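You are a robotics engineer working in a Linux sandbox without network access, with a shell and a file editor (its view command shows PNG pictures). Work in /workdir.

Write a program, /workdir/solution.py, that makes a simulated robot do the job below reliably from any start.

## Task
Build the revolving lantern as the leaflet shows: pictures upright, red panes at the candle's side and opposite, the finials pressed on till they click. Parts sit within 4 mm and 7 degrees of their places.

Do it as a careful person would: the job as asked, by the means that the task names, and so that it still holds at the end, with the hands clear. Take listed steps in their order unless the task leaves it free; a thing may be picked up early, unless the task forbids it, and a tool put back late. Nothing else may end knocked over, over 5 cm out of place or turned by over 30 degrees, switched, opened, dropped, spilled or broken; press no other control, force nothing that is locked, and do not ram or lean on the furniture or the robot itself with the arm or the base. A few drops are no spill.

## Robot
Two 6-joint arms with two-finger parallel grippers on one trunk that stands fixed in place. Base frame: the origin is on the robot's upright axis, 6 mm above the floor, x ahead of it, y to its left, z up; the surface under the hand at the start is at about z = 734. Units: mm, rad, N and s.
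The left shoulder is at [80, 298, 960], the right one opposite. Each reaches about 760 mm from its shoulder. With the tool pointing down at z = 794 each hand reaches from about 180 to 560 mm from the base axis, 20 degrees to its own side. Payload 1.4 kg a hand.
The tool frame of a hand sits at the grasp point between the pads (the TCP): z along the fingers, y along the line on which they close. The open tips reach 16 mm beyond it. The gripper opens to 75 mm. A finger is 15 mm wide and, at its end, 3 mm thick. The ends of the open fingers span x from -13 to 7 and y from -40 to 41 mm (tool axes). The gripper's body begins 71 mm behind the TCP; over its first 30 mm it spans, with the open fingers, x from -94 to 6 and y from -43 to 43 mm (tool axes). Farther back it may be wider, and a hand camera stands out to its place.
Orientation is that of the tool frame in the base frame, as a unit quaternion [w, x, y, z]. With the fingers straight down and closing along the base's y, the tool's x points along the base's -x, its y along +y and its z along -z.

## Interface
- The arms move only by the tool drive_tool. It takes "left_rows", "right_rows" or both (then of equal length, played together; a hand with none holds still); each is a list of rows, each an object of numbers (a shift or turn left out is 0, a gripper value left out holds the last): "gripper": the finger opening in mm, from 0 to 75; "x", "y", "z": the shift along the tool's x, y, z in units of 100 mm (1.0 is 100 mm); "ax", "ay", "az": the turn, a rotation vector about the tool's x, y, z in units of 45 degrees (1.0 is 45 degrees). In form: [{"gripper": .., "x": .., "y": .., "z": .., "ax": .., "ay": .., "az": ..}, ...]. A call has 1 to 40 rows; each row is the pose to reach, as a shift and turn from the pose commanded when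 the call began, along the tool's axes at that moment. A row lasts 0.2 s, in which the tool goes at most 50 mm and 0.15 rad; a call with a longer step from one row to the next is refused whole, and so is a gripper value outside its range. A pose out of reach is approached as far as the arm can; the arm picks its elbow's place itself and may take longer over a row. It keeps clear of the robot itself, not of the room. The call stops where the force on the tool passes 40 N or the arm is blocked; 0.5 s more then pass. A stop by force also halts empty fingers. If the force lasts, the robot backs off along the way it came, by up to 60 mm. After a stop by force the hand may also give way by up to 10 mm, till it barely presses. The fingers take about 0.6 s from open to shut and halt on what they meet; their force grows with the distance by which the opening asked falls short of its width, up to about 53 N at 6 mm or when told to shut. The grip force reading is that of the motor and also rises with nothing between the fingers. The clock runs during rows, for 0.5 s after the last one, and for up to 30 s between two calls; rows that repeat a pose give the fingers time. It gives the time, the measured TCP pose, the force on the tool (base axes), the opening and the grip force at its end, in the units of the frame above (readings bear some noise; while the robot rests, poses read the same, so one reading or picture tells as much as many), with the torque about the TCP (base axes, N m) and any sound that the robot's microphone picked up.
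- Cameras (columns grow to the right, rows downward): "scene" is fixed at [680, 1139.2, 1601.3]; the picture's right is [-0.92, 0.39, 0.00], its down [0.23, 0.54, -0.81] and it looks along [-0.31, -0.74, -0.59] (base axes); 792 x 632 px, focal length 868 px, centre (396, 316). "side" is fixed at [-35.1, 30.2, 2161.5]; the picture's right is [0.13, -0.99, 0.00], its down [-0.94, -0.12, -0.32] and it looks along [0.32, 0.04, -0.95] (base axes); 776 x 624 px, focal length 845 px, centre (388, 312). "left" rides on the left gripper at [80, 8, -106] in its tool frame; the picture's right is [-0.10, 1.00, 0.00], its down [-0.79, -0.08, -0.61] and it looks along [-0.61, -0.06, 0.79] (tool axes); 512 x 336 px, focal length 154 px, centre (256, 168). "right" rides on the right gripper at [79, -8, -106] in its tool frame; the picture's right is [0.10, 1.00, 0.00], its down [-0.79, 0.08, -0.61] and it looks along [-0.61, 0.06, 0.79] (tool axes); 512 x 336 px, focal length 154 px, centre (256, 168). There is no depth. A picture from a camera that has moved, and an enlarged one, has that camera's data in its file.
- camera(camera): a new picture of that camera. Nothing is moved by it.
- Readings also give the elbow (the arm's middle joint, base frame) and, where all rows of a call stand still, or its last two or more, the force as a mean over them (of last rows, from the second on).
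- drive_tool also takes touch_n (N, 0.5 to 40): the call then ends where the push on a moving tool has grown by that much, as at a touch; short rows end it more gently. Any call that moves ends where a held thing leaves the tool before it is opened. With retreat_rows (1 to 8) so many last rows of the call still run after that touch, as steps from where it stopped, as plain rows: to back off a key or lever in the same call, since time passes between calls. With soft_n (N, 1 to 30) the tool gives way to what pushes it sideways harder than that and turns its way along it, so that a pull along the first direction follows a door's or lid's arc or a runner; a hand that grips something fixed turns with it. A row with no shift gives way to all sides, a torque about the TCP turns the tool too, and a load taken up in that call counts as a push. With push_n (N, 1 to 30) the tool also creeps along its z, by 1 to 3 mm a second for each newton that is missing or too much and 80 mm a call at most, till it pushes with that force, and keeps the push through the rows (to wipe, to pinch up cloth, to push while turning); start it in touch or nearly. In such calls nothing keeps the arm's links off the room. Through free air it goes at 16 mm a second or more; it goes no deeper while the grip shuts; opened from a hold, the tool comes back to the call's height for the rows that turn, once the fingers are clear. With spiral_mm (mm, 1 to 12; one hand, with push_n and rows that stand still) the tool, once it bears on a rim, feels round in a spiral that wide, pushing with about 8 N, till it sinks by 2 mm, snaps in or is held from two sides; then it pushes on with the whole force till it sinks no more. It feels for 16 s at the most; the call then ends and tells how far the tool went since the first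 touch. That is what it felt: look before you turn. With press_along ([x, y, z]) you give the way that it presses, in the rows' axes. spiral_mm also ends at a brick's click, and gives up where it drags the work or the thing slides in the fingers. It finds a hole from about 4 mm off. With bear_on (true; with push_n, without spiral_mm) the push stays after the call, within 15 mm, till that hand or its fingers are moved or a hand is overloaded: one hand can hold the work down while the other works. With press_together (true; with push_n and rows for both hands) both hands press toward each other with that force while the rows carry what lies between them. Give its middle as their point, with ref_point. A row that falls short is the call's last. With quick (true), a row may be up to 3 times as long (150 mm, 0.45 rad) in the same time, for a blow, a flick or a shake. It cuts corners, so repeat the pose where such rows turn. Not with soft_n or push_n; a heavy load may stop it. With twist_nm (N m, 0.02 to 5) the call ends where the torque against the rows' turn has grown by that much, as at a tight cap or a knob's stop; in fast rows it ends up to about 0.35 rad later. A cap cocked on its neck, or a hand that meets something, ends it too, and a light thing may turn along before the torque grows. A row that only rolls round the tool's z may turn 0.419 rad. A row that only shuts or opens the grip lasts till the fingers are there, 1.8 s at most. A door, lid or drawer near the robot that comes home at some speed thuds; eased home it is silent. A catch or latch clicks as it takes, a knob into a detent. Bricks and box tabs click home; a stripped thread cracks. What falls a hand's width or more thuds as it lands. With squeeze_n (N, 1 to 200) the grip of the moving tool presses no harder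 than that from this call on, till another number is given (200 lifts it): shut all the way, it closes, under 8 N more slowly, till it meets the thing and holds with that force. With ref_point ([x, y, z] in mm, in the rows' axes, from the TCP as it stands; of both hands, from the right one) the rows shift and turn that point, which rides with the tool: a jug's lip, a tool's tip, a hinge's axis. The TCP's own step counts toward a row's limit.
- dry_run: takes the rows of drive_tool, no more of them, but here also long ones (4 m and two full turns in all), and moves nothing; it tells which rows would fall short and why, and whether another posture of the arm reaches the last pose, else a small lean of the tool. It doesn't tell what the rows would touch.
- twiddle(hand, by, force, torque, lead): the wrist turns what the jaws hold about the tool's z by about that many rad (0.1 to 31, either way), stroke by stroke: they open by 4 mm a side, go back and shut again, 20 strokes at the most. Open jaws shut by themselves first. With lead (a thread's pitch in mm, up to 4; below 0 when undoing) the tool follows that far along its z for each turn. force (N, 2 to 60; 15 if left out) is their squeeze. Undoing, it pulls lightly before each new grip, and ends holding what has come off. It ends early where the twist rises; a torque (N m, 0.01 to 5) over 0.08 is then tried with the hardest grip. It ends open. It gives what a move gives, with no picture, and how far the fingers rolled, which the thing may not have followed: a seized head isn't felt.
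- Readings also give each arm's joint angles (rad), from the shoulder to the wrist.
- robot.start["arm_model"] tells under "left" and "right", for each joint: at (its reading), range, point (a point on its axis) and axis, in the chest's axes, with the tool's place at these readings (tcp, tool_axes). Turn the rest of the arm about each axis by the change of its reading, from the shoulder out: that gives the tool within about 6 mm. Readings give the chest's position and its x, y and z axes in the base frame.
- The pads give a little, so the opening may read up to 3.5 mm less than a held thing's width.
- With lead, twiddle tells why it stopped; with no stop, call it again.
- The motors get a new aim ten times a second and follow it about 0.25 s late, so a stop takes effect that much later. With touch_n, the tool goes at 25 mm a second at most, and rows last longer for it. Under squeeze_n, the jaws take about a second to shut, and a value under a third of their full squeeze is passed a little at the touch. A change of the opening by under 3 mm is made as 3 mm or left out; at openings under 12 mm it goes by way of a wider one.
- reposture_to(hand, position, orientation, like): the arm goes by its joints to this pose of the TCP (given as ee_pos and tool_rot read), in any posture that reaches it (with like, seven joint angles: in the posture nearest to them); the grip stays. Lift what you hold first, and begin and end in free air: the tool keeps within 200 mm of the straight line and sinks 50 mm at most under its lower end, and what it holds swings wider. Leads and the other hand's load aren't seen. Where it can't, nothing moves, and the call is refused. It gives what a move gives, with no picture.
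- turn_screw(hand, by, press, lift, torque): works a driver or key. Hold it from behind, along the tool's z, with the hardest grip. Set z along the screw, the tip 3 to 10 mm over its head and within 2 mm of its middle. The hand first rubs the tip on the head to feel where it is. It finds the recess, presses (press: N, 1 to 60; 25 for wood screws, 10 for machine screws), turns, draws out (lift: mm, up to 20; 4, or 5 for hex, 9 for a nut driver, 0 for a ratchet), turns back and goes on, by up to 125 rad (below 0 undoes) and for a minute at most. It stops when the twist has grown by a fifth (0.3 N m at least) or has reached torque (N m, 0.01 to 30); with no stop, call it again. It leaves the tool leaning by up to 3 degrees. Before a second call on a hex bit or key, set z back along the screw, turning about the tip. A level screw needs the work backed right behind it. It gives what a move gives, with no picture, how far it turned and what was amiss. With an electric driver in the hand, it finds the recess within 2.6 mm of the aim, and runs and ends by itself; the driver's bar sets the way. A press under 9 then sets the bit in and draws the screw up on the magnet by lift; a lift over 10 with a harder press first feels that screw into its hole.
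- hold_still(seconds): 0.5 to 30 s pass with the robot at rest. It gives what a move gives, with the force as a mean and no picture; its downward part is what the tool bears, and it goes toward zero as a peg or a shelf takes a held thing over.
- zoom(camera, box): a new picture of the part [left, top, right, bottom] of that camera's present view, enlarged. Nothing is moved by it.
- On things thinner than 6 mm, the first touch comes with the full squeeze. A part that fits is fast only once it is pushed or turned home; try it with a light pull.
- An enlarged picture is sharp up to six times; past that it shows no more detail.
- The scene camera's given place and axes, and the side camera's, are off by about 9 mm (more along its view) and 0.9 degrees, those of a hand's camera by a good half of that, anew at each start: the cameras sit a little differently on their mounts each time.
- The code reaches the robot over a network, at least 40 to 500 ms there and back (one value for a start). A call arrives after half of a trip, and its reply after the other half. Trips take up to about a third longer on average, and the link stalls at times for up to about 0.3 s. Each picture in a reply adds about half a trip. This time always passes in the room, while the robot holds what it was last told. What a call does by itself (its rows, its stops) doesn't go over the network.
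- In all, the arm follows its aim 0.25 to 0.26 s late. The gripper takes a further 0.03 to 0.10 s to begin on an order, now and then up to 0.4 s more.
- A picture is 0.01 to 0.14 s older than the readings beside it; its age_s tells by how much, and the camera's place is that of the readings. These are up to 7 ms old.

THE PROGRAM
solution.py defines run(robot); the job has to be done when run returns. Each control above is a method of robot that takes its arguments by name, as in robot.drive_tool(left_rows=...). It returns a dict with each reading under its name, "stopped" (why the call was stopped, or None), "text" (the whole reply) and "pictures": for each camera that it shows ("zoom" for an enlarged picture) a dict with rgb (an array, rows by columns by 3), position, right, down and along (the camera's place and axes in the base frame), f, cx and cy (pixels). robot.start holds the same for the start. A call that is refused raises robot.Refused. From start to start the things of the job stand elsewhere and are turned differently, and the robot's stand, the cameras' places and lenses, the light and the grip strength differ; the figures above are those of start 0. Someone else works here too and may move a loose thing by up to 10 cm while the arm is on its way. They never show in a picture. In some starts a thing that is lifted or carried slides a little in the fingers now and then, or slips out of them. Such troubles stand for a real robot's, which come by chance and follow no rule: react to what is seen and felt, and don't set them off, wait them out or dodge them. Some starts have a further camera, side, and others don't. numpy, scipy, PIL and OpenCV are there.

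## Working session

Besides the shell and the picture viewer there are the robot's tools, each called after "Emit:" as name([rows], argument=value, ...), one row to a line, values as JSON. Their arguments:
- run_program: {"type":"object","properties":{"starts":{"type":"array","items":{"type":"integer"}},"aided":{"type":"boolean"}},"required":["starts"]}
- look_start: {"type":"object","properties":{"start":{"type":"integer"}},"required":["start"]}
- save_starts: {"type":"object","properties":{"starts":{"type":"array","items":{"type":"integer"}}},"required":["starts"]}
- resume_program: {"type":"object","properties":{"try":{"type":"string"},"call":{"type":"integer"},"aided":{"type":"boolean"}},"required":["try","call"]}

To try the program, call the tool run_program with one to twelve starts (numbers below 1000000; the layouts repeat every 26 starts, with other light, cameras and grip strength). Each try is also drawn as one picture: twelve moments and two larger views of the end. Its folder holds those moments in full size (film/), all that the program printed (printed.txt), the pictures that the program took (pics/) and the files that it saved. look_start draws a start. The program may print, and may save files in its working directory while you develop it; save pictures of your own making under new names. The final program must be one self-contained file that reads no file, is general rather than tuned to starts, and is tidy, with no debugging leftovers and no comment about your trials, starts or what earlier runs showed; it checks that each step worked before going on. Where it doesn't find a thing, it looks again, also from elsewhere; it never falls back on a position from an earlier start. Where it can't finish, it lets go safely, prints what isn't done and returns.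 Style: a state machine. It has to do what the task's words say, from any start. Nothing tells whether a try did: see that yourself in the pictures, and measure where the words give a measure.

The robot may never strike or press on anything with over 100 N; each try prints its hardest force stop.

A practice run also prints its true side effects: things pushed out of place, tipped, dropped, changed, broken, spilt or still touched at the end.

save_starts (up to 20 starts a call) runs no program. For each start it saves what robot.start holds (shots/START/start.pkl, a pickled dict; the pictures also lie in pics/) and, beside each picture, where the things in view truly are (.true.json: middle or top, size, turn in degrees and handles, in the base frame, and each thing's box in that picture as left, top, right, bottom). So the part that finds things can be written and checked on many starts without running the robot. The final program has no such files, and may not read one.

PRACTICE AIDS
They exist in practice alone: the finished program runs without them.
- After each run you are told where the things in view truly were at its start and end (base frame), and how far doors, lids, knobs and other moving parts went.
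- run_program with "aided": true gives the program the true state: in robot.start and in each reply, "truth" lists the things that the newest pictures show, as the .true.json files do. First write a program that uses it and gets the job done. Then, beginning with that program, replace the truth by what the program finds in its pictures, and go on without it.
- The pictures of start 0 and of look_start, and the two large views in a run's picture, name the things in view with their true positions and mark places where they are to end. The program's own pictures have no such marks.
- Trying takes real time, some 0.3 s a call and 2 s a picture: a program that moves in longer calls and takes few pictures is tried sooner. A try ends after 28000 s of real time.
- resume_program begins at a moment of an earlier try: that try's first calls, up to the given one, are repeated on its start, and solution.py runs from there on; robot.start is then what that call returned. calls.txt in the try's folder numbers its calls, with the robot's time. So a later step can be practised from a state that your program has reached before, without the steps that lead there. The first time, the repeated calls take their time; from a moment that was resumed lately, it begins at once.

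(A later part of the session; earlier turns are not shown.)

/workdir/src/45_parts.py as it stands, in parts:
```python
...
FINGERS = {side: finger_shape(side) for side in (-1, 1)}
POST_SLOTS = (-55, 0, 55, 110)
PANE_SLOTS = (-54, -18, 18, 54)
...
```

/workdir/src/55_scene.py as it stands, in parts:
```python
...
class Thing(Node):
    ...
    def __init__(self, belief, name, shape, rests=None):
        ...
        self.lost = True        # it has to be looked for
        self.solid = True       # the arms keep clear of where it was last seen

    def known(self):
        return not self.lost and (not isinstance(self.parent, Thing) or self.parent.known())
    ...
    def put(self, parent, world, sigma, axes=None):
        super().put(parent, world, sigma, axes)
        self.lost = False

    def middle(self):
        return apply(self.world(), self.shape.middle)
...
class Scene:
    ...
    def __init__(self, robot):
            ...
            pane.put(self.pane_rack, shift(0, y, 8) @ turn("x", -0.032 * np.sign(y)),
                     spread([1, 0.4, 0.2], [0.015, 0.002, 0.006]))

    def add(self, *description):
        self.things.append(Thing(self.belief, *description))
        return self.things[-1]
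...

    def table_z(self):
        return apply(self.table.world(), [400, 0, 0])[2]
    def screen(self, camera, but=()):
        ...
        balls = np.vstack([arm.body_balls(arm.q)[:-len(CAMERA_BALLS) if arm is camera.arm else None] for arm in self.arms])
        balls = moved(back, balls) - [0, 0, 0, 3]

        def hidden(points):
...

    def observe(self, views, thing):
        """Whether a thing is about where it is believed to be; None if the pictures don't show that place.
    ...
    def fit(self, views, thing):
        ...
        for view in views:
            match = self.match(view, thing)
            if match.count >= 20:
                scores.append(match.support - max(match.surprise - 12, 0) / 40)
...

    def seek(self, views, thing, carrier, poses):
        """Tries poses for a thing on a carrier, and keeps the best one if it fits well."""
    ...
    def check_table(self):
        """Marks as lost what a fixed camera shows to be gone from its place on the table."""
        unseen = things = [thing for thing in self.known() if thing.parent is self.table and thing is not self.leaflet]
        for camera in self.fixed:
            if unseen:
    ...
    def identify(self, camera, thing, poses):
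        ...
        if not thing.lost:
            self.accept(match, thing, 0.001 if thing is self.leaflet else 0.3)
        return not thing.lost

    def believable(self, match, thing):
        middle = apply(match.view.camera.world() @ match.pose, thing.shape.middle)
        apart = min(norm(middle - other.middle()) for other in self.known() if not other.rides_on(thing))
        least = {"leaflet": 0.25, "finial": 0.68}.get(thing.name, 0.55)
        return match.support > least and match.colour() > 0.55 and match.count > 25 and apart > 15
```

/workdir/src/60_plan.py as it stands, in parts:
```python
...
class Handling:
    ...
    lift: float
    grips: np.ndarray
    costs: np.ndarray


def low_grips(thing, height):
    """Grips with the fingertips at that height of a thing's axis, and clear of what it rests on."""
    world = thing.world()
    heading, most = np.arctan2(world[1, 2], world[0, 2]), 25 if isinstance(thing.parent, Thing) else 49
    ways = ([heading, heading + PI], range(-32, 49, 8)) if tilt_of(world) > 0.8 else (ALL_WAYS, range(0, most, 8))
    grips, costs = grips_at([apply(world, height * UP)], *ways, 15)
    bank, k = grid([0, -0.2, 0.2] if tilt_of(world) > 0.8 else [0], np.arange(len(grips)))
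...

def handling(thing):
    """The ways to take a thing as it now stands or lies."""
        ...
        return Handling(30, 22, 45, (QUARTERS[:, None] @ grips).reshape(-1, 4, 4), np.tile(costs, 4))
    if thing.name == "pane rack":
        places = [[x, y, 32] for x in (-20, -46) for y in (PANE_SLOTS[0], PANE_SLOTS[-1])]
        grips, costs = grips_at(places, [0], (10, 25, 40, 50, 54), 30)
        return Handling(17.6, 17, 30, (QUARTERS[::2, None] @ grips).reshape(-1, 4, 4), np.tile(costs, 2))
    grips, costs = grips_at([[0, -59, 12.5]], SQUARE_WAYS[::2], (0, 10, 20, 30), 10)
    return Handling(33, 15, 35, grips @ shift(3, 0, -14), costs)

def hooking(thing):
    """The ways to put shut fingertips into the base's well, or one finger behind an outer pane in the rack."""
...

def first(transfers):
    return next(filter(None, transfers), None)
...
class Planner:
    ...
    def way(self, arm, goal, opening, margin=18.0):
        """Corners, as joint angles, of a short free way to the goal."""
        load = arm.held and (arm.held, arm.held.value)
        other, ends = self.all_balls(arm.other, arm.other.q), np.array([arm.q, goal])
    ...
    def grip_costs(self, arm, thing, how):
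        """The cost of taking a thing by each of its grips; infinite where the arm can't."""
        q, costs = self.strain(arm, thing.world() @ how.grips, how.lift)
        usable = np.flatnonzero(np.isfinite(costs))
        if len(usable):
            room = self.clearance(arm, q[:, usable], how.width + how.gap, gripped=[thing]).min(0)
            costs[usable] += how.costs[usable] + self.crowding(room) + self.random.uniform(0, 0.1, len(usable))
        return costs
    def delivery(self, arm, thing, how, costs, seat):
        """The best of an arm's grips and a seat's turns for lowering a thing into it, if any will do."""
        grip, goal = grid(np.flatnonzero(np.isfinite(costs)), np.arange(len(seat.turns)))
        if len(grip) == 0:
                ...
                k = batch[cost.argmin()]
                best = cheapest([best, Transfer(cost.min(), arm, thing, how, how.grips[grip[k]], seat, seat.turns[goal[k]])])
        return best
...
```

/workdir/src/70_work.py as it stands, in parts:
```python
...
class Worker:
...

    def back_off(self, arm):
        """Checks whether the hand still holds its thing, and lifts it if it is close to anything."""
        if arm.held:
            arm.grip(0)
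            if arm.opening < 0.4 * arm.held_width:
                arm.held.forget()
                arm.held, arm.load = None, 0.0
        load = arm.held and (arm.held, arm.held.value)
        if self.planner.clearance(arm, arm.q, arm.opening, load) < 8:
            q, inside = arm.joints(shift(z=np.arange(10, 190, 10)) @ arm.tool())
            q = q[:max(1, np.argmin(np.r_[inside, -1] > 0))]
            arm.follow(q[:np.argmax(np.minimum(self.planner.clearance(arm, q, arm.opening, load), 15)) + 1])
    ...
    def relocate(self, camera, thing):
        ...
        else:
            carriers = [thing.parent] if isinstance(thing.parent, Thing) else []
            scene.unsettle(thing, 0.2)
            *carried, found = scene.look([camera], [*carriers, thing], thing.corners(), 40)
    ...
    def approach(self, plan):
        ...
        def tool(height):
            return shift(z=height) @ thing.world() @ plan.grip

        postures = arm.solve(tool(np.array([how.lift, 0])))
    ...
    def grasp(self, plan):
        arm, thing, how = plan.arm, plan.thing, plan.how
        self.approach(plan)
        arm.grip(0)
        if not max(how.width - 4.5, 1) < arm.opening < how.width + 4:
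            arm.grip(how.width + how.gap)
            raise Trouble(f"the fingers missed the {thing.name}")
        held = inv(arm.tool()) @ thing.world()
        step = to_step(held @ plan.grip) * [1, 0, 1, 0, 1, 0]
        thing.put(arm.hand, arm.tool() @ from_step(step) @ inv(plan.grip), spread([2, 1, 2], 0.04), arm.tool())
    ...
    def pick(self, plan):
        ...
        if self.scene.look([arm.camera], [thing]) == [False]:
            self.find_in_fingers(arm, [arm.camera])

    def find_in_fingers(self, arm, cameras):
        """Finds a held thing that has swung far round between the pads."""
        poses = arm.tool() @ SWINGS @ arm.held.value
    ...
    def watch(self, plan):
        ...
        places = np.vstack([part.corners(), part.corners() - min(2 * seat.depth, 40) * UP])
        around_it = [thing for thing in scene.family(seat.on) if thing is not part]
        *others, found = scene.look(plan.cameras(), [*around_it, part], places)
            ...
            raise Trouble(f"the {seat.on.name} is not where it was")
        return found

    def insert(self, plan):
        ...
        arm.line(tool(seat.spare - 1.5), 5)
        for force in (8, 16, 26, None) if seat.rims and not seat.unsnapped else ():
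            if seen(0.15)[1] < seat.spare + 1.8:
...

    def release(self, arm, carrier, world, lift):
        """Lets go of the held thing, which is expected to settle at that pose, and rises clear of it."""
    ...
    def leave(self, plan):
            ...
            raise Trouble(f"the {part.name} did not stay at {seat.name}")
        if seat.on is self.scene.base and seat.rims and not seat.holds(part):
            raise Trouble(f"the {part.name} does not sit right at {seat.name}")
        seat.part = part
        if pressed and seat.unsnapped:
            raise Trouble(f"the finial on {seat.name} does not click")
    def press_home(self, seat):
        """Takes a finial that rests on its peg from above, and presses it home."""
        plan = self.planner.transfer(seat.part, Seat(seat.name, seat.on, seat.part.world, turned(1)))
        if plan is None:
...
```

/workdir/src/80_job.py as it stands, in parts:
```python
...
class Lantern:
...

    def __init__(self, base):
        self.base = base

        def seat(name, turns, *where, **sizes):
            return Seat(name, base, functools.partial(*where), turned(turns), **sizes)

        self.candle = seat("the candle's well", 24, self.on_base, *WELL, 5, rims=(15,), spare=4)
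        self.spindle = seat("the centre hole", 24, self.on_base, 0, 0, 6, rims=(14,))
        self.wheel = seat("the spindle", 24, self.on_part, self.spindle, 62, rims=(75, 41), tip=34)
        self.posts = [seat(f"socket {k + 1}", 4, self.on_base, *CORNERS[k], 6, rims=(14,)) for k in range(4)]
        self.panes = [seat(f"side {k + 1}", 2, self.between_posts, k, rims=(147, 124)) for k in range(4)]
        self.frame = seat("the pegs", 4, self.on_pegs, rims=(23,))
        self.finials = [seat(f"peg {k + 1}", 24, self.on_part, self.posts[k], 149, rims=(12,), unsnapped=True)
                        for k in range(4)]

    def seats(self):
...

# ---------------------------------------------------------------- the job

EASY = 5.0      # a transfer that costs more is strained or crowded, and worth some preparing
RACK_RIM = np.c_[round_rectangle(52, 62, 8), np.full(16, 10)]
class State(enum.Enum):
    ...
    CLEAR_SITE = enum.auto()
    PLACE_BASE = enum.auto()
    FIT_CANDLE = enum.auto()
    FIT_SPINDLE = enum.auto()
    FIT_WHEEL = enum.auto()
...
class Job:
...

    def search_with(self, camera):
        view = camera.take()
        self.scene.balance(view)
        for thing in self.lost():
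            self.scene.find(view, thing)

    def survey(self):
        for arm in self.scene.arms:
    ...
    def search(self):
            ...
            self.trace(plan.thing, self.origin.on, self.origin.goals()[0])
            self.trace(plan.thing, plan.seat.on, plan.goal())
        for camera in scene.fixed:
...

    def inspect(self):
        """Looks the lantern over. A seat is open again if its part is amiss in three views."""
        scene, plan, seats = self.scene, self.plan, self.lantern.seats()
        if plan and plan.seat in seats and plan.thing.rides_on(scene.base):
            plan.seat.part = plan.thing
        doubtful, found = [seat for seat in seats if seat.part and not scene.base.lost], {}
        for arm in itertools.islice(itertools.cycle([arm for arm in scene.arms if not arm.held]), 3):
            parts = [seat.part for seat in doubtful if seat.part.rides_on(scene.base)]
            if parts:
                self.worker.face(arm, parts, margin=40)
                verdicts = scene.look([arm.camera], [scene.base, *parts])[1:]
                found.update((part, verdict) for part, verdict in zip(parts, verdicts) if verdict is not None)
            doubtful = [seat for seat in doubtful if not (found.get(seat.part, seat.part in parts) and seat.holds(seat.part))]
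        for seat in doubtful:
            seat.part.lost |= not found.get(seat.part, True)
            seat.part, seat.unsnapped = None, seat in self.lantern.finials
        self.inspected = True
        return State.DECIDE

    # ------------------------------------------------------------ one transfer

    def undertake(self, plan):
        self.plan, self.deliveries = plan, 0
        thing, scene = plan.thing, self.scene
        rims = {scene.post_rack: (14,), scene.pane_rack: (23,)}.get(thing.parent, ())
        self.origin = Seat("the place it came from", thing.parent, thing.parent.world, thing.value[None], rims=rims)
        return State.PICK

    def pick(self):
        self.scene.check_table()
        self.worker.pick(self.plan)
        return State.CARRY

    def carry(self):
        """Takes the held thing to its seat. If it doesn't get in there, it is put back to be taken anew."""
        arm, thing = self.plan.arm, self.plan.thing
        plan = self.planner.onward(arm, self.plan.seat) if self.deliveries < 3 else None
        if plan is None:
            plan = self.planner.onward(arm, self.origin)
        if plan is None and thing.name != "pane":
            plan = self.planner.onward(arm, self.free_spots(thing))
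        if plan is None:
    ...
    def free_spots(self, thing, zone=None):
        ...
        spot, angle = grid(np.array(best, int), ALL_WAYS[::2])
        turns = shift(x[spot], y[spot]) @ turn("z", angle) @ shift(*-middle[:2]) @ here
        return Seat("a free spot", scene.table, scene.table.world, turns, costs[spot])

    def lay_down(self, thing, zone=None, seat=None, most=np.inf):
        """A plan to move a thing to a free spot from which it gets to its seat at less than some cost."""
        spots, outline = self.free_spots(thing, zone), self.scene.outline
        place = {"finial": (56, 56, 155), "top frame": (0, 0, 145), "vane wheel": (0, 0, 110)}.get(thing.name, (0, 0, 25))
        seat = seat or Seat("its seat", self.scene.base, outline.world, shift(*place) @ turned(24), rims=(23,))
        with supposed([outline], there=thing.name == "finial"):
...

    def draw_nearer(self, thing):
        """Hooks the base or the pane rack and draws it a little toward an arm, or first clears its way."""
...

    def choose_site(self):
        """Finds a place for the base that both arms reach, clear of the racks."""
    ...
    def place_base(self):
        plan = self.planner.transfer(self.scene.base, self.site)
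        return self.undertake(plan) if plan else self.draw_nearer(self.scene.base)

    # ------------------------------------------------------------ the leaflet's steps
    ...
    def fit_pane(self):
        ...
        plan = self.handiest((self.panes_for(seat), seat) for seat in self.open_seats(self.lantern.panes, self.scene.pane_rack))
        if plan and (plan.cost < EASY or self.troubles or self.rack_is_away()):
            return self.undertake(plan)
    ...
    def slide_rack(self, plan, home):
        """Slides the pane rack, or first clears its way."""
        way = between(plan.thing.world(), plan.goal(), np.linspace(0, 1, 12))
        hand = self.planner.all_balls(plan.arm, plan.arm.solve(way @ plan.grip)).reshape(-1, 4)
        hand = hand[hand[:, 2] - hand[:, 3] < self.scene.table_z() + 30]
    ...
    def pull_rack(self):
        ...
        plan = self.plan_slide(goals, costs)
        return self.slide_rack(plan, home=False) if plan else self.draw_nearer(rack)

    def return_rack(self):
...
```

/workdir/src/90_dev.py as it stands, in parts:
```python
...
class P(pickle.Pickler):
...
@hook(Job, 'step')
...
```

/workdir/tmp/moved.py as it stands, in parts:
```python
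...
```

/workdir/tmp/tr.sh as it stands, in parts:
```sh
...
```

View /workdir/tmp/a.png

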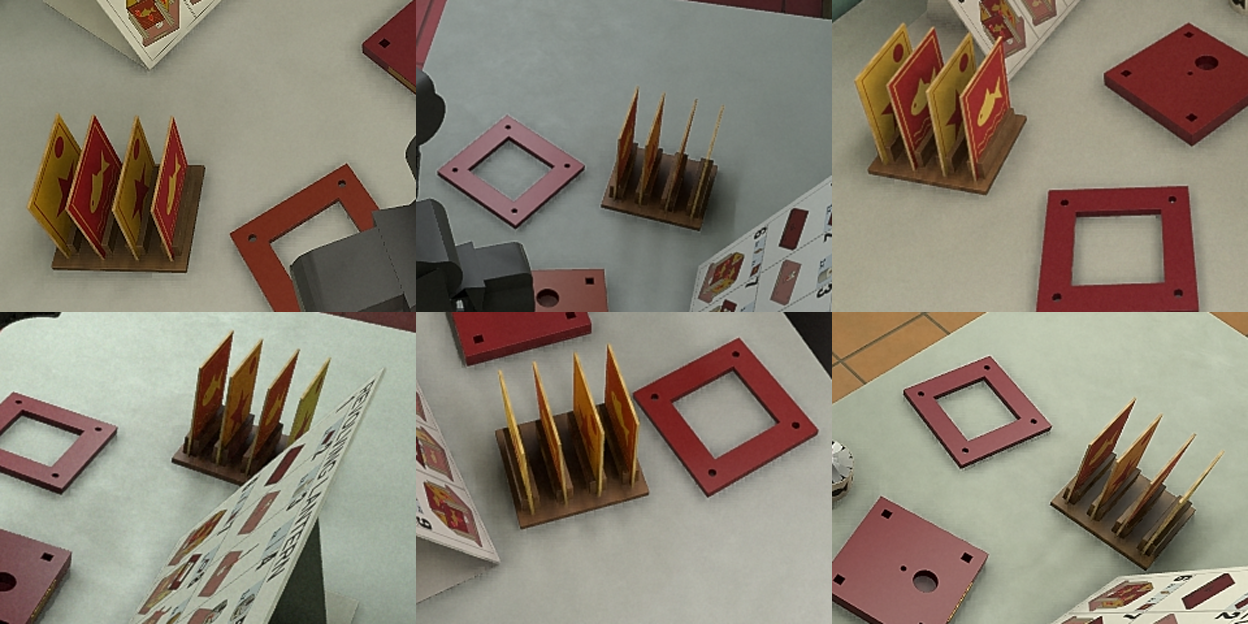

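```bash
cd /workdir && export OMP_NUM_THREADS=1
for f in runs/01[1-8]*/log.txt; do n=$(grep -c "GRASP" $f); m=$(grep -c "TEXT.*left the tool" $f); echo -n "$(dirname $f | cut -d/ -f2):$n/$m "; done; echo; for f in runs/01[1-8]*/log.txt; do awk -v f=$(dirname $f) '/GRASP/{g=$0; k=0; c++} {k++} /TEXT.*left the tool/{print f, "#" c, substr(g,1,60), "+" k, substr($0,1,32), substr($0,index($0,"[")) }' $f | cut -c1-220; done; python3 tmp/moved.py 018_start16 base
```

```text
011_start0:13/0 011_start9:7/0 012_start0:3/0 013_start1:8/0 013_start13:6/0 013_start15:5/0 013_start18:14/0 013_start2:7/0 013_start3:8/0 013_start7:13/0 013_start9:7/1 017_start1:0/0 017_start13:0/0 017_start16:0/0 017_start2:0/0 017_start20:0/0 017_start3:0/0 017_start7:0/0 017_start9:0/0 018_start1:27/1 018_start13:20/0 018_start16:9/0 018_start2:9/0 018_start20:17/0 018_start3:11/0 018_start7:30/2 018_start9:25/0 
runs/013_start9 #1 42 GRASP finial left [373.2   4.3 748.3] lean 40 cost 5.1 +8 49 TEXT stopped in row 7 (left h ['stopped in row 7 (left hand): the held thing left the tool; the commanded pose is now the measured one']
runs/018_start1 #19 529 GRASP top frame left [291.1 411.1 753.6] lean 10 cost 0. +8 536 TEXT stopped in row 7 (left  []
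runs/018_start7 #5 137 GRASP spindle left [604.5 103.1 820.3] lean 40 cost 0.2 +12 149 TEXT stopped in row 5 (left  []
runs/018_start7 #6 176 GRASP spindle right [474.7  49.3 751.6] lean 32 cost 1.5 +9 184 TEXT stopped in row 7 (right []
5 [364, 109, 751] 172.0 0 | 51 [302, 131, 752] 170.0 0 | 52 [277, 140, 751] 170.0 0 | 107 [280, 140, 751] 170.0 0 | 
```

```bash
cd /workdir && export OMP_NUM_THREADS=1; cat tmp/lib.py tmp/ed.py tmp/sim.py build.py; cp -r src src_018
```

```text
import sys,json,pickle,glob,time
sys.path+=['tmp']; from mont import mont
exec(compile(''.join(open(f).read() for f in sorted(glob.glob('src/[1-8][0-9]_*.py'))),'solution.py','exec'))
np.set_printoptions(linewidth=200,suppress=True,precision=2)
class Fake:
    def __init__(s,start): s.start=start
def overlay(view,matches,k=1):
    im=cv2.resize((255*(view.rgb[:,:,::-1]/255)**.7).astype(np.uint8),None,fx=k,fy=k)
    for m in matches:
        for T,c in ((m.expected,(255,0,0)),(m.pose,(0,255,0))):
            for p in (view.pixels(apply(T,m.outline(T)[0]))+.5)*k-.5: cv2.circle(im,tuple(np.round(p*16).astype(int).tolist()),9,c,-1,cv2.LINE_AA,4)
    return im
def true_pose(t):
    T=shift(*t['centre'])@turn('z',np.radians(t['yaw']))
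    if t['name']=='finial' and t['tilt']>30: T=T@turn('y',-np.radians(t['tilt']))
    return T@shift(z=-t['size'][2]/2)
def true_scene(s):
    st=pickle.load(open(f'shots/{s}/start.pkl','rb')); S=Scene(Fake(st))
    tr=list({(t['name'],tuple(t['centre'])):t for f in sorted(glob.glob(f'shots/{s}/pics/*.true.json'))[::-1] for t in json.load(open(f))['things']}.values())
    g=lambda n:[true_pose(t) for t in tr if t['name']==n]; z=g('lantern base')[0][2,3]; S.table.value=shift(z=z); sg=spread(.1,.001)
    for t,n in((S.base,'lantern base'),(S.frame,'top frame'),(S.wheel,'vane wheel'),(S.candle,'battery candle')): t.put(S.table,g(n)[0],sg)
    for t,T in zip(S.finials,g('finial')): t.put(S.table,T,sg)
    S.post_rack.put(S.table,g('spindle')[0]@shift(110,0,-8),sg); P=g('lantern pane'); T=P[0].copy(); T[:3,3]=np.mean(P,0)[:3,3]-8*UP; S.pane_rack.put(S.table,T,sg)
    return S
def sub(f,a,b,n=1):
    p='/workdir/src/'+f if '/' not in f else f; s=open(p).read()
    assert s.count(a)>=1,('missing',f,a[:70]); assert n!=1 or s.count(a)==1,('many',f,a[:70])
    open(p,'w').write(s.replace(a,b))
def block(f,a,b,new):
    """replace from a up to (not including) b"""
    p='/workdir/src/'+f; s=open(p).read(); i=s.index(a); j=s.index(b,i+1) if b else len(s)
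    open(p,'w').write(s[:i]+new+s[j:])
# kinematic dry run of the whole job with perfect sight
exec(open('tmp/lib.py').read())
import os
OFFLINE=True; STOP_AT=os.environ.get('STOP','')
exec(open('src/90_dev.py').read())
LOG=[]
def log(*a): LOG.append(' '.join(map(str,a)))
class Kin:
    class Refused(Exception): pass
    def __init__(s,st): s.start=st
def send(arm,aims,opening=None,**k):
    D.n+=1; D.t+=len(aims)*.2+.8
    if opening is not None: arm.opening=opening or D.width
def follow(arm,path,opening=None,**k):
    send(arm,path,opening); arm.calibration.q=np.array(path[-1]); arm.commanded=arm.linkage.tool(arm.q); arm.heard+='click'*bool(np.any(k.get('push',0)))
    if arm.held is D.job.scene.pane_rack: pass
Arm.send,Arm.follow=send,follow
Scene.look=lambda S,c,things,*a,**k:[True]*len(things)
Scene.identify=lambda *a,**k:True
Scene.observe=Scene.seek=Arm.anchor=lambda *a:True
Scene.redness=lambda S,v,p:[1-S.panes.index(p)%2]*20
Scene.check_table=Camera.take_of=Scene.look_at_fingers=Scene.balance=Camera.take=Job.search_with=lambda *a:None
@hook(Worker,'grasp')
def _(old,W,plan,*a): D.width=plan.how.width-1; return old(W,plan,*a)
exec(open('tmp/simfix.py').read()) if os.path.exists('tmp/simfix.py') else 0
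Job.lost=lambda j:[]
@hook(Job,'step')
def _(old,job):
    D.job=job; D.steps+=1
    if job.state.name not in D.saved and not os.environ.get('FROM'):
        D.saved.add(job.state.name); P(open(f'tmp/ck/{D.s}_{job.state.name}','wb')).dump(job)
    if D.steps>330: log('TROUBLE LOOP',job.state.name); job.state=State.DONE
    else: old(job)
def load(s,state): D.job=U(open(f'tmp/ck/{s}_{state}','rb')).load(); return D.job
def fresh(s):
    S=true_scene(s); extra=pickle.load(open('tmp/extra.pkl','rb'))[s]
    if extra['leaflet'] is not None: S.leaflet.put(S.table,shift(z=S.table_z())@extra['leaflet'],np.zeros(6))
    for f in S.finials:
        for T in extra['finials']+[shift(x,-250)@f.rests[s%12+1] for x in (300,370,420)]:
            T=shift(*T[:2,3],S.table_z())@turn('z',yaw_of(T))@f.rests[int(T[2,2]<.5)]@shift(z=12*(T[2,2]<.5))
            if f.lost and min(norm(g.middle()-apply(T,f.shape.middle)) for g in S.known())>30: f.put(S.table,T,np.zeros(6))
    S0=globals()['Scene']; globals()['Scene']=lambda r:S; job=Job(Proxy()); globals()['Scene']=S0
    for o in S.arms+S.fixed+[a.camera for a in S.arms]:
        o.robot=job.robot
        if hasattr(o,'whole'): o.whole.rgb=o.whole.light=None
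    return job
D.robot=Kin(None)
for s in map(int,sys.argv[1:]):
    job=load(s,os.environ['FROM']) if os.environ.get('FROM') else fresh(s)
    D.n=D.t=D.steps=0; LOG.clear(); t0=time.time(); D.s=s; D.saved=set(); out=io.StringIO()
    with contextlib.redirect_stdout(out): job.run()
    open(f'tmp/sim{s}.txt','w').write('\n'.join(LOG))
    print(s,'t=%.0f cpu=%.0f'%(D.t,time.time()-t0),' '.join(('RACK' if 'rack' in l else l.split()[1][:2])+('L' if 'left' in l else 'R')+l.split()[-1].split('.')[0] for l in LOG if l.startswith('GRASP') and (l.split()[1] in ('finial','HOOK','top') or 'rack' in l or float(l.split()[-1])>3)),'FAIL' if 'Not done' in out.getvalue() else '',set(l[8:] for l in LOG if l.startswith('TROUBLE')) or '',flush=True)
#!/usr/bin/env python3
"""build.py final | dev [STOP_AT] [run-folder call] ; optional tmp/patch.py is exec'd with job"""
import sys,glob,zipfile,base64,os
s=''.join(open(f).read() for f in sorted(glob.glob('src/[1-8][0-9]_*.py')))
a=sys.argv[1:]
if a[0]=='dev':
    ck=None
    if len(a)>2: ck=(int(a[3]),base64.b64encode(zipfile.ZipFile(f'runs/{a[2]}/rec.zip').read('ck%04d'%int(a[3]))).decode())
    s+=open('src/90_dev.py').read()+'\nOFFLINE=False\nSTOP_AT=%r\nPATCH=%r\nCHECKPOINT=%r\n'%(a[1] if len(a)>1 else '',os.environ.get('PATCH',''),ck)
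compile(s,'solution.py','exec'); open('solution.py','w').write(s); print(len(s.split('\n')),'lines')
```

```bash
cd /workdir && for f in runs/01[4-8]*/log.txt; do awk -v f=$(dirname $f) '/INSERT/{g=$3" "$4" "$5} /seen/{s=$3" "$4" "$5; if(p){print "   ->", s; p=0}} /press (8|16|26) /{printf "%s %s %s press %s before %s", f, $1, g, $3, s; p=1}' $f | cut -c6-130; done | head -40; bash tmp/tr.sh 018_start20 "pane sticks" 26 0 | grep -v "^[0-9]* [lr] "
```

```text
018_start1 461 pane side 3 press 8 before [1.2 -0.7 2.3|-15   -> [-0.5 -0.3 -0.5|-14
018_start20 479 pane side 4 press 8 before [2.5 -2.1 3.6|-8   -> [2.1 -2.0 3.7|-28
018_start20 482 pane side 4 press 16 before [2.1 -2.0 3.7|-28   -> [3.6 -2.7 4.8|11
018_start20 485 pane side 4 press 26 before [3.6 -2.7 4.8|11   -> [6.3 -5.6 8.7|30
018_start3 335 post socket 1 press 8 before [0.2 -0.6 8.0|-3   -> [0.2 -0.5 8.0|-3
018_start3 338 post socket 1 press 16 before [0.2 -0.5 8.0|-3   -> [0.1 -0.6 6.3|-7
018_start3 341 post socket 1 press 26 before [0.1 -0.6 6.3|-7   -> [8.6 -7.4 2.8|-13
018_start3 363 post socket 1 press 8 before [-0.2 0.1 7.6|1   -> [-0.2 0.1 7.6|1
018_start3 366 post socket 1 press 16 before [-0.2 0.1 7.6|1   -> [-0.4 -0.3 6.6|-1
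018_start3 369 post socket 1 press 26 before [-0.4 -0.3 6.6|-1   -> [7.6 -6.5 4.4|-10
018_start3 395 post socket 1 press 8 before [0.1 0.2 9.4|-1   -> [0.1 0.1 9.6|-1
018_start3 398 post socket 1 press 16 before [0.1 0.1 9.6|-1   -> [0.3 0.3 8.3|-5
018_start3 401 post socket 1 press 26 before [0.3 0.3 8.3|-5   -> [-1.1 -1.8 5.0|-12
018_start3 423 post the place press 8 before [-0.2 -0.4 10.4|2   -> [-0.4 -0.1 11.0|5
018_start3 426 post the place press 16 before [-0.4 -0.1 11.0|5   -> [-0.6 0.3 10.0|10
018_start3 429 post the place press 26 before [-0.6 0.3 10.0|10   -> [-2.5 4.0 7.5|21
018_start3 558 post the place press 8 before [-0.4 0.3 11.1|6   -> [-0.8 0.4 10.9|6
018_start3 561 post the place press 16 before [-0.8 0.4 10.9|6   -> [-1.0 0.7 9.8|8
018_start3 564 post the place press 26 before [-1.0 0.7 9.8|8   -> [-4.6 3.3 6.1|17
469 seen [0.3 -0.5 152.4|-1 -1 -1]
470 stroke [-1.3 0.1 139.8|0 8 2] F [0.1 0.2 0.1]
472 seen [-1.0 -0.8 139.7|-3 6 -0]
473 stroke [-0.3 0.8 117.0|2 0 2] F [-0.1 0. 0.1]
475 seen [-1.0 0.7 117.1|2 1 1]
476 line [2.5 -1.0 4.2|-3 -7 1] F [-1.6 3.3 6.1]
478 seen [2.5 -2.1 3.6|-8 -6 8]
479 press 8 [1.3 -0.7 2.4|-4 2 14] F [-1.1 -0.9 9.1]
481 seen [2.1 -2.0 3.7|-28 -15 -5]
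482 press 16 [-2.0 1.2 1.0|-14 3 7] F [ 1.4 -1.1 15.6]
484 seen [3.6 -2.7 4.8|11 -5 -9]
485 press 26 [-4.0 -1.8 -3.0|27 27 -8] F [ 1.9 -3.9 23.3]
487 seen [6.3 -5.6 8.7|30 -22 -41]
487 TROUBLE the pane sticks in side 4
```

```bash
cd /workdir && export OMP_NUM_THREADS=1; cat > tmp/p2.py <<'E'
import sys; sys.path+=['tmp']
from ed import *
f='45_parts.py'
sub(f,'''POST_SLOTS =''','''WELL_RIM = Shape().ring(*WELL, 20, 14.9).solid(np.vstack([rectangle(0, 0, 76, 76, z) for z in (0, 20)]))
POST_SLOTS =''')
f='55_scene.py'
sub(f,'''        self.solid = True       # the arms keep clear of where it was last seen
''','''        self.solid = True       # the arms keep clear of where it was last seen
        self.firm = False       # it sits as it should in the rack or the base that carries it
''')
sub(f,'''        self.lost = False

    def middle''','''        self.lost = self.firm = False

    def middle''')
sub(f,'''                     spread([1, 0.4, 0.2], [0.015, 0.002, 0.006]))
''','''                     spread([1, 0.4, 0.2], [0.015, 0.002, 0.006]))
        for part in self.spindle, *self.posts, *self.panes:
            part.firm = True
''')
sub(f,'''    def table_z(self):''','''    def group(self, thing):
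        """A thing and what sits firmly on it; they are matched as one."""
        return [other for other in self.family(thing) if other is thing or other.firm]

    def on_table(self):
        return [thing for thing in self.known() if thing.parent is self.table and thing is not self.leaflet]

    def table_z(self):''')
sub(f,'''        balls = moved(back, balls) - [0, 0, 0, 3]
''','''        if not camera.arm:
            balls = np.vstack([balls, *(arm.finger_balls(arm.q, arm.opening) for arm in self.arms)]) + [0, 0, 0, 22]
        balls = moved(back, balls) - [0, 0, 0, 3]
''')
block(f,'''    def observe(self''','''    def seek(''','''    def observe(self, views, thing, least_count=20):
        """Whether a thing is about where it is believed to be; None if the pictures don't show that place.

        It is also sought in the wider range to which it may have shifted, if it is held or fits poorly.
        """
        before = self.belief.save()
        score = self.fit(views, thing, least_count)
        if score is None:
            return None
        best, needed = self.belief.save(), max(0.52, score + 0.07)
        held = any(arm.held is thing for arm in self.arms)
        for order in itertools.permutations(views) if score < (0.88 if held else 0.72) else ():
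            self.belief.restore(before)
            self.unsettle(thing)
            for view in views:
                if view.camera.arm and thing.parent is self.table:
                    view.camera.arm.hand.doubt(5 * WOBBLE)
            shifted = self.fit(order, thing, least_count) or 0
            if shifted > needed:
                score, needed, best = shifted, shifted, self.belief.save()
        self.belief.restore(best if score > 0.42 else before)
        return bool(score > 0.42)

    def fit(self, views, thing, least_count=20):
        """Takes in the matches of a thing in the pictures; tells how well it fits them."""
        scores, counts = [], []
        for view in views:
            match = self.match(view, thing, self.group(thing))
            if match.count >= least_count:
                scores.append(match.support - max(match.surprise - 12, 0) / 40)
                counts.append(match.count)
                if scores[-1] > 0.42:
                    self.accept(match, thing, ramp(scores[-1], 0.38, 0.72) ** 2)
        return np.average(scores, weights=counts) if counts else None

''')
sub(f,'''        unseen = things = [thing for thing in self.known() if thing.parent is self.table and thing is not self.leaflet]
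''','''        unseen = things = self.on_table()
''')
sub(f,'''        match = self.match(view, thing)
        self.belief.restore(before)''','''        match = self.match(view, thing, self.group(thing))
        self.belief.restore(before)''')
sub(f,'''            self.accept(match, thing, 0.001 if thing is self.leaflet else 0.3)
        return not thing.lost
''','''            self.accept(match, thing, 0.001 if thing is self.leaflet else 0.3)
            if family == [self.base]:
                self.find_well(view)
        return not thing.lost

    def find_well(self, view):
        """Gives the bare base the quarter turn at which its well shows best."""
        matches = [self.match(view, self.base, bodies=[(WELL_RIM, Q)]) for Q in QUARTERS]
        if best := np.argmax([(match.support - 0.5) * match.count for match in matches]):
            self.base.put(self.table, self.base.world() @ QUARTERS[best], 0.3 * NUDGED)
''')
E
python3 tmp/p2.py
cat > tmp/w2.py <<'E'
# re-match the lantern as a nominal rigid group at every INSERT checkpoint
exec(open('tmp/ck.py').read())
NOM={'candle':5,'spindle':6,'vane wheel':68,'post':6,'pane':20,'top frame':144.5,'finial':155}
def snap(job):
    S=job.scene
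    for t in S.family(S.base)[1:]:
        x,y,z=t.value[:3,3]; xy=(0,-30) if t.name=='candle' else (56*round(x/56),56*round(y/56))
        t.put(S.base,S.base.world()@shift(*xy,NOM[t.name])@turn('z',round(yaw_of(t.value)/(PI/2))*PI/2),np.zeros(6)); t.firm=True
if __name__=='__main__':
 for run in sys.argv[1:]:
  print(run)
  for n,name in inserts(run):
    job=ck(run,n); S=job.scene; plan=job.plan; part=plan.thing
    if plan.seat.on is not S.base or not plan.seat.rims: continue
    snap(job); V=[view(S,run,n+1),view(S,run,n+2)]; t0=time.time()
    M=[S.match(v,S.base,S.group(S.base)) for v in V]; dt=time.time()-t0
    b=S.belief.save(); s0=S.fit(V,S.base); T0=S.base.world(); S.belief.restore(b); S.unsettle(S.base); [a.hand.doubt(5*WOBBLE) for a in S.arms]; s1=S.fit(V,S.base)
    print(name[:4],' '.join('%d/%.0f/%.0f'%(m.count,100*m.support,m.surprise) for m in M),'w%+.0f %.0fmm'%(100*(s1-s0),norm((S.base.world()-T0)[:3,3])),end=' | ')
  print('%.2f s'%dt)
E
(python3 tmp/w2.py 018_start13 018_start9 > tmp/o1.txt 2>&1 & python3 tmp/w2.py 018_start7 018_start1 > tmp/o2.txt 2>&1; wait); cat tmp/o1.txt tmp/o2.txt
```

```text
018_start13
cand 227/100/1 281/99/1 w-1 1mm | spin 117/98/2 263/93/3 w+2 1mm | vane 227/93/3 232/98/3 w-0 1mm | post 239/85/2 208/86/1 w+6 1mm | post 584/91/1 371/31/2 w+22 2mm | post 694/87/2 388/84/1 w+1 1mm | post 578/77/3 614/78/2 w+7 0mm | pane 699/79/1 389/83/0 w+3 0mm | pane 392/89/1 463/81/2 w+1 1mm | pane 577/79/0 179/83/1 w+2 1mm | pane 411/77/1 560/85/2 w-1 1mm | top 1104/82/1 517/80/2 w+0 0mm | fini 378/83/8 426/76/3 w+10 1mm | fini 261/91/1 762/84/3 w+7 1mm | 0.19 s
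018_start9
cand 193/100/3 247/85/4 w+4 1mm | spin 167/97/2 266/89/1 w+1 1mm | vane 202/86/6 277/87/2 w+5 2mm | post 288/85/3 215/85/3 w+2 1mm | post 597/83/1 393/29/2 w+27 2mm | post 756/77/1 407/77/1 w+7 1mm | post 1637/80/4 654/77/2 w+1 1mm | pane 458/68/1 447/73/1 w+11 1mm | pane 832/70/2 638/73/5 w+9 0mm | pane 684/73/1 443/71/2 w+4 1mm | pane 618/66/3 645/71/1 w+5 2mm | top 970/81/2 486/70/1 w+2 1mm | fini 447/89/4 294/87/5 w+1 1mm | 0.17 s
018_start7
cand 263/97/6 275/93/2 w+1 1mm | spin 282/92/2 184/98/8 w+2 2mm | vane 237/88/2 220/92/2 w+3 2mm | post 341/84/2 356/84/2 w+0 1mm | post 644/86/0 560/79/3 w+3 1mm | post 569/69/1 512/78/1 w+6 1mm | post 1132/79/2 852/85/10 w+0 1mm | pane 758/75/1 323/83/2 w+2 1mm | pane 662/74/8 471/77/1 w+5 1mm | pane 492/78/2 402/74/2 w+2 0mm | pane 512/57/3 506/75/1 w+12 1mm | top 1213/74/1 564/78/2 w-0 1mm | fini 843/80/3 908/85/11 w+3 1mm | fini 383/83/3 278/93/2 w+2 1mm | 0.16 s
018_start1
cand 139/99/2 295/98/1 w+1 0mm | spin 96/90/4 266/91/3 w+1 1mm | vane 269/91/3 216/89/1 w-1 1mm | post 368/87/1 236/85/3 w+1 0mm | post 545/86/4 523/68/3 w+6 1mm | post 695/74/1 546/85/5 w-0 1mm | post 701/81/1 746/78/8 w+6 1mm | pane 636/86/2 327/85/3 w+1 1mm | pane 596/85/0 391/82/0 w+2 1mm | pane 712/84/2 532/65/1 w+3 1mm | pane 493/75/1 498/66/1 w+3 0mm | pane 542/53/4 334/75/3 w+6 1mm | top 887/64/2 461/64/4 w+3 3mm | fini 328/85/5 736/81/3 w+3 1mm | fini 419/76/1 535/53/6 w+11 1mm | 0.18 s
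```

```bash
cd /workdir && export OMP_NUM_THREADS=1; cat > tmp/p3.py <<'E'
import sys; sys.path+=['tmp']
from ed import *
f='60_plan.py'
sub(f,'''    grips: np.ndarray
    costs: np.ndarray

''','''    grips: np.ndarray
    costs: np.ndarray
    skews: typing.Any = 0.0     # open jaws may come askew; they turn the thing on the table as they shut

    @functools.cached_property
    def entries(self):
        pivots = pose(None, apply(self.grips, 10 * UP))
        return pivots @ turn("z", self.skews) @ inv(pivots) @ self.grips

''')
block(f,'''    if thing.name == "pane rack":
''','''    grips, costs = grips_at([[0, -59, 12.5]]''','''    if thing.name == "pane rack":
        return rack_handling()
''')
sub(f,'''def handling(thing):''','''def rack_handling():
    """The pane rack is gripped by an outer pair of its rails; at their ends the jaws can come askew."""
    places = [[x, y, 32] for x in (-20, -46) for y in (PANE_SLOTS[0], PANE_SLOTS[-1])]
    grips, costs = grips_at(places, [0], (10, 25, 40, 50, 54), 30)
    half, k, skews = grid([0, 2], np.arange(len(grips)), np.linspace(-0.48, 0.48, 9))
    costs = costs[k] + np.where((skews == 0) | (grips[k, 0, 3] < -40), 12 * np.abs(skews), np.inf)
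    return Handling(17.6, 17, 30, QUARTERS[half] @ grips[k], costs, skews)


def handling(thing):''')
block(f,'''def hooking(thing):''','''def first(''','''def hooking():
    """The ways to put shut fingertips into the base's well."""
    grips, costs = grips_at([[*WELL, 11]], ALL_WAYS, (15, 25, 35), 25)
    return Handling(0, 0, 25, grips @ shift(z=-16), costs)


@dataclasses.dataclass(eq=False)
class Seat:
    """A place for a thing on a node. All its poses will do, each at its cost."""
    name: str
    on: Node
    poses: np.ndarray
    costs: typing.Any = 0.0
    rims: tuple = ()        # the heights over the seat at which the part can catch on its way in
    tip: float = 0.0        # the height on the part of what has to be aimed best
    spare: float = 0.0      # the last of the way, which the fingers can't go
    part: Thing = None
    unsnapped: bool = False     # a snap fit that has yet to click

    @property
    def depth(self):
        return max(self.rims, default=0)

    def where(self):
        return self.on.world() @ self.poses[0]

    def goals(self):
        return shift(z=self.spare) @ self.on.world() @ self.poses

    def holds(self, part):
        """Whether a part sits here well within what the job allows, or ready to be snapped on."""
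        off, proud = inv(self.where()) @ part.world(), 5 * self.unsnapped
        x, y, z = apply(off, part.shape.middle) - part.shape.middle
        return np.hypot(x, y) < 3.2 and -3.2 < z < 3.2 + proud and tilt_of(off) < 0.11 + proud / 40

    def take(self, part):
        """From now on the part counts as a piece of the lantern."""
        self.part = part
        if not self.unsnapped:
            part.put(self.on, self.where(), spread(0.4, 0.004))
            part.firm = True


@dataclasses.dataclass(eq=False)
class Transfer:
    """An arm, which of the grips on a thing it takes, and the pose in which it brings the thing to a seat."""
    cost: float
    arm: Arm
    thing: Thing
    how: Handling
    choice: int
    seat: Seat = None
    place: np.ndarray = None

    @property
    def grip(self):
        return self.how.grips[self.choice]

    @property
    def entry(self):
        return self.how.entries[self.choice]

    def goal(self):
        return self.seat.on.world() @ self.place

    def cameras(self):
        return [self.arm.other.camera, self.arm.camera] if self.seat.rims else [self.arm.camera]


''')
sub(f,'''        q, costs = self.strain(arm, thing.world() @ how.grips, how.lift)
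        usable = np.flatnonzero(np.isfinite(costs))
        if len(usable):
            room = self.clearance(arm, q[:, usable], how.width + how.gap, gripped=[thing]).min(0)
''','''        q, costs = self.strain(arm, thing.world() @ how.entries, how.lift)
        usable = np.flatnonzero(np.isfinite(costs + how.costs))
        if len(usable):
            room = self.clearance(arm, q[:, usable], how.width + how.gap, gripped=[thing]).min(0)
            if np.any(how.skews):
                swung = moved(thing.world() @ how.entries[usable] @ inv(how.grips[usable]), thing.shape.balls)
                room = np.minimum(room, self.gap(swung, self.scene.family(thing)))
''')
sub(f,'seat.turns','seat.poses',0)
sub(f,'how, how.grips[grip[k]], seat,','how, grip[k], seat,')

f='70_work.py'
block(f,'''    def back_off(self''','''        load = arm.held and''','''    def back_off(self, arm):
        """Checks whether the hand still holds its thing, and takes it away from anything close by."""
        if arm.held:
            arm.grip(0)
            if arm.opening < 0.4 * arm.held_width:
                arm.held.forget()
                arm.held, arm.load = None, 0.0
        self.rise_clear(arm)

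    def rise_clear(self, arm):
''')
sub(f,'''        else:
            carriers =''','''        elif scene.family(thing) == [scene.base]:
            found = scene.identify(camera, thing, before[None])
        else:
            carriers =''')
sub(f,'''            return shift(z=height) @ thing.world() @ plan.grip
''','''            return shift(z=height) @ thing.world() @ plan.entry
''')
sub(f,'''        self.approach(plan)
        arm.grip(0)
''','''        self.approach(plan)
        for opening in () if np.allclose(plan.entry, plan.grip) else how.width + np.arange(10, 0, -3.2):
            arm.grip(opening)
        arm.grip(0)
''')
sub(f,'step = to_step(held @ plan.grip)','step = to_step(held @ plan.entry)')
sub(f,'''            self.find_in_fingers(arm, [arm.camera])

''','''            self.find_in_fingers(arm, [arm.camera])
        self.rise_clear(arm)

''')
block(f,'''        around_it = ''','''        return found
''','''        carriers = [seat.on] if isinstance(seat.on, Thing) else []
        for carrier in carriers:
            scene.unsettle(carrier, 0.04)
        *carried, found = scene.look(plan.cameras(), [*carriers, part], places)
        if carried == [False]:
            seat.on.lost = True
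            raise Trouble(f"the {seat.on.name} is not where it was")
''')
block(f,'''        for force in (8, 16, 26, None)''','''    def release(''','''        if seat.rims and not seat.unsnapped and (part.world() - plan.goal())[2, 3] > seat.spare + 1.5:
            arm.press(7)

''')
sub(f,'''        if seat.on is self.scene.base and seat.rims and not seat.holds(part):
            raise Trouble(f"the {part.name} does not sit right at {seat.name}")
        seat.part = part
''','''        if seat.on is not self.scene.base or not seat.rims:
            seat.part = part
        elif seat.holds(part):
            seat.take(part)
        else:
            raise Trouble(f"the {part.name} does not sit right at {seat.name}")
''')
sub(f,'Seat(seat.name, seat.on, seat.part.world, turned(1))','Seat(seat.name, seat.on, seat.part.value[None])')

f='80_job.py'
block(f,'''    def __init__(self, base):''','''

# ---------------------------------------------------------------- the job''','''    def __init__(self, base):
        def seat(name, place, turns, **sizes):
            return Seat(name, base, place @ turned(turns), **sizes)

        self.candle = seat("the candle's well", shift(*WELL, 5), 24, rims=(15,), spare=4)
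        self.spindle = seat("the centre hole", shift(z=6), 24, rims=(14,))
        self.wheel = seat("the spindle", shift(z=68), 24, rims=(75, 41), tip=34)
        self.posts = [seat(f"socket {k + 1}", shift(*CORNERS[k], 6), 4, rims=(14,)) for k in range(4)]
        self.panes = [seat(f"side {k + 1}", QUARTERS[k] @ shift(0, 56, 20), 2, rims=(147, 124)) for k in range(4)]
        self.frame = seat("the pegs", shift(z=144.3), 4, rims=(23,))
        self.finials = [seat(f"peg {k + 1}", shift(*CORNERS[k], 155), 24, rims=(12,), unsnapped=True) for k in range(4)]

    def seats(self):
        return [self.candle, self.spindle, self.wheel, *self.posts, *self.panes, self.frame, *self.finials]
''')
block(f,'''    def inspect(self):''','''    # ------------------------------------------------------------ one transfer''','''    def inspect(self):
        """Looks the lantern over. A seat is open again if two views show its part amiss, and none shows it in place."""
        scene, plan, seats = self.scene, self.plan, self.lantern.seats()
        if plan and plan.seat in seats and plan.thing.rides_on(scene.base):
            plan.seat.part = plan.thing
        for seat in seats:
            if seat.part and not seat.part.rides_on(scene.base):
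                self.reopen(seat)
        faults = {seat: [] for seat in seats if seat.part and not scene.base.lost}
        for arm in itertools.islice(itertools.cycle([arm for arm in scene.arms if not arm.held]), 3):
            if faults:
                self.look_over(arm, faults)
        for seat, sightings in faults.items():
            if len(sightings) >= 2 * seat.part.firm:
                seat.part.lost = not any(sightings)
                self.reopen(seat)
        self.inspected = True
        return State.DECIDE

    def look_over(self, arm, faults):
        """Strikes off the seats that one view shows to be in order. For the others it notes whether the part was seen."""
        scene, parts = self.scene, [seat.part for seat in faults]
        self.worker.face(arm, parts, margin=40)
        view = arm.camera.take_of(np.vstack([part.corners() for part in parts]), 45)
        scene.unsettle(scene.base, 0.04)
        for seat in list(faults) if scene.observe([view], scene.base) else ():
            before, part = scene.belief.save(), seat.part
            found = scene.observe([view], part, 70 if part.firm else 20)
            in_place = found and seat.holds(part)
            if part.firm:
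                scene.belief.restore(before)
            if in_place or found is None and part.firm and not faults[seat]:
                seat.take(part)
                del faults[seat]
            elif found is not None:
                faults[seat].append(found)

    def reopen(self, seat):
        seat.part.firm = False
        seat.part, seat.unsnapped = None, seat in self.lantern.finials

''')
sub(f,'''        self.scene.balance(view)
''','''        self.scene.balance(view)
        for thing in self.scene.on_table():
            if thing.shape.radius > 100:
                self.scene.fit([view], thing)
''')
sub(f,'''    def search_with(self, camera):
''','''    def search_with(self, camera):
        """Looks for all lost things in one picture, once the large known ones have shown how the camera sits."""
''')
sub(f,'thing.parent, thing.parent.world, thing.value[None]','thing.parent, thing.value[None]')
sub(f,'scene.table, scene.table.world, ','scene.table, ',0)
sub(f,'''        spots, outline = self.free_spots(thing, zone), self.scene.outline
''','''        spots, base, outline = self.free_spots(thing, zone), self.scene.base, self.scene.outline
''')
sub(f,'''Seat("its seat", self.scene.base, outline.world, shift(*place) @ turned(24), rims=(23,))''','''Seat("its seat", base, inv(base.world()) @ outline.world() @ shift(*place) @ turned(24), rims=(23,))''')
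sub(f,'''        turns = shift(x[spot], y[spot])''','''        poses = shift(x[spot], y[spot])''')
sub(f,'''scene.table, turns, costs[spot])''','''scene.table, poses, costs[spot])''')
block(f,'''    def draw_nearer(self''','''    def choose_site''','')
sub(f,'''        return self.undertake(plan) if plan else self.draw_nearer(self.scene.base)
''','''        return self.undertake(plan) if plan else State.DRAW_BASE

    def draw_base(self):
        """Hooks a base that is too far to lift and draws it a little toward an arm, or first clears its way."""
        base, how = self.scene.base, hooking()
        arm = self.nearest_arm(base.middle())
        costs = self.planner.grip_costs(arm, base, how)
        way = 60 * unit((arm.linkage.root - base.middle()) * [1, 1, 0])
        if not np.isfinite(costs.min()) or self.shifts[base] > 4:
            raise Trouble("the base is out of reach")
        if clearing := self.set_aside(moved(shift(*0.7 * way) @ base.world(), base.shape.balls), 5):
            return self.undertake(clearing)
        self.shifts[base] += 1
        self.scene.check_table()
        self.worker.drag(Transfer(costs.min(), arm, base, how, costs.argmin()), way)
        return self.progress()
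''')
sub(f,'''    PLACE_BASE = enum.auto()
''','''    PLACE_BASE = enum.auto()
    DRAW_BASE = enum.auto()
''')
sub(f,'(plan.cost < EASY or self.troubles or self.rack_is_away())','(plan.cost < EASY or self.troubles > 3 or self.rack_is_away())')
sub(f,'''        way = between(plan.thing.world(), plan.goal(), np.linspace(0, 1, 12))
''','''        way = between(plan.thing.world() @ plan.entry @ inv(plan.grip), plan.goal(), np.linspace(0, 1, 12))
''')
sub(f,'''        return self.slide_rack(plan, home=False) if plan else self.draw_nearer(rack)
''','''        if plan is None:
            raise Trouble("the pane rack can't be drawn nearer")
        return self.slide_rack(plan, home=False)
''')
f='90_dev.py'
sub(f,"        if o is Lantern.on_part: return 'L'\n","")
sub(f," Lantern.on_part if k == 'L' else","")
sub(f,"arm, seat, spin = plan.arm, plan.seat, plan.turn","arm, seat = plan.arm, plan.seat")
sub(f,"seat.where() @ spin","plan.goal()",0)
sub(f,"(plan.thing.world() @ plan.grip, plan.arm.tool()","(plan.thing.world() @ plan.entry, plan.arm.tool()")
sub(f,"lean(plan.thing.world() @ plan.grip), 'cost","lean(plan.thing.world() @ plan.grip) + (' skew %.2f' % plan.how.skews[plan.choice] if np.any(plan.how.skews) else ''), 'cost")
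E
python3 tmp/p3.py; cat tmp/simfix.py 2>/dev/null; cat tmp/par.sh; (python3 tmp/sim.py 5 6 17 > tmp/o1.txt 2>&1 & python3 tmp/sim.py 20 24 25 > tmp/o2.txt 2>&1; wait); cat tmp/o1.txt tmp/o2.txt; grep -h "GRASP pane rack" tmp/sim{5,6,17,20,24,25}.txt
```

```text
#!/bin/bash
# par.sh script a b : runs script on starts a..b in two halves
export OMP_NUM_THREADS=1; m=$(( ($2+$3)/2 ))
python3 $1 $(seq $2 $m) > tmp/o1.txt 2>&1 & python3 $1 $(seq $((m+1)) $3) > tmp/o2.txt 2>&1; wait; cat tmp/o1.txt tmp/o2.txt | cut -c1-230
5 t=975 cpu=54 fiL4 toL3 RACKL6 RACKL1 toL0 fiR1 fiR0 fiL1 fiL0 fiL5 fiL1 fiL0 fiR4 fiL1 fiL0  {'the left arm has no free way'}
6 t=934 cpu=57 fiR7 toL4 RACKL6 RACKL1 toL0 fiR1 fiR0 fiL1 fiL0 fiR3 fiR0 fiR4 fiR1 fiL0  {'the left arm has no free way'}
17 t=396 cpu=60 fiL6 FAIL {"the pane rack can't be drawn nearer"}
20 t=996 cpu=46 fiR4 fiR4 fiL5 RACKL4 RACKL0 toL0 fiR1 fiR0 fiL1 fiL0 fiL1 fiL0 fiR4 fiL1 fiR0  
24 t=928 cpu=44 toL5 RACKL3 RACKL0 toR0 fiR1 fiR0 fiR2 fiL0 fiR2 fiL0 fiR5 fiR1 fiR0  
25 t=997 cpu=56 HOL0 toL3 RACKL6 RACKL3 toL0 fiR1 fiR0 fiL4 fiL0 fiL2 fiR0 fiR8 fiR1 fiL0  {'the left arm has no free way'}
GRASP pane rack left [658.5 365.5 747.6] lean 40 skew 0.48 cost 6.3
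GRASP pane rack left [545.5 312.  747.6] lean 50 skew 0.48 cost 1.6
GRASP pane rack left [662.  259.5 749.6] lean 40 skew -0.48 cost 6.0
GRASP pane rack left [517.3 269.2 749.6] lean 50 skew -0.48 cost 1.4
GRASP pane rack left [639.8 408.2 757.6] lean 25 skew -0.48 cost 4.8
GRASP pane rack left [575.5 417.9 757.6] lean 40 skew -0.48 cost 0.6
GRASP pane rack left [583.8 176.  747.6] lean 10 skew -0.48 cost 3.7
GRASP pane rack left [512.  221.6 747.6] lean 10 skew -0.48 cost 0.3
GRASP pane rack left [676.  363.5 762.6] lean 50 skew -0.48 cost 6.6
GRASP pane rack left [492.  344.6 762.6] lean 50 skew -0.48 cost 3.8
```

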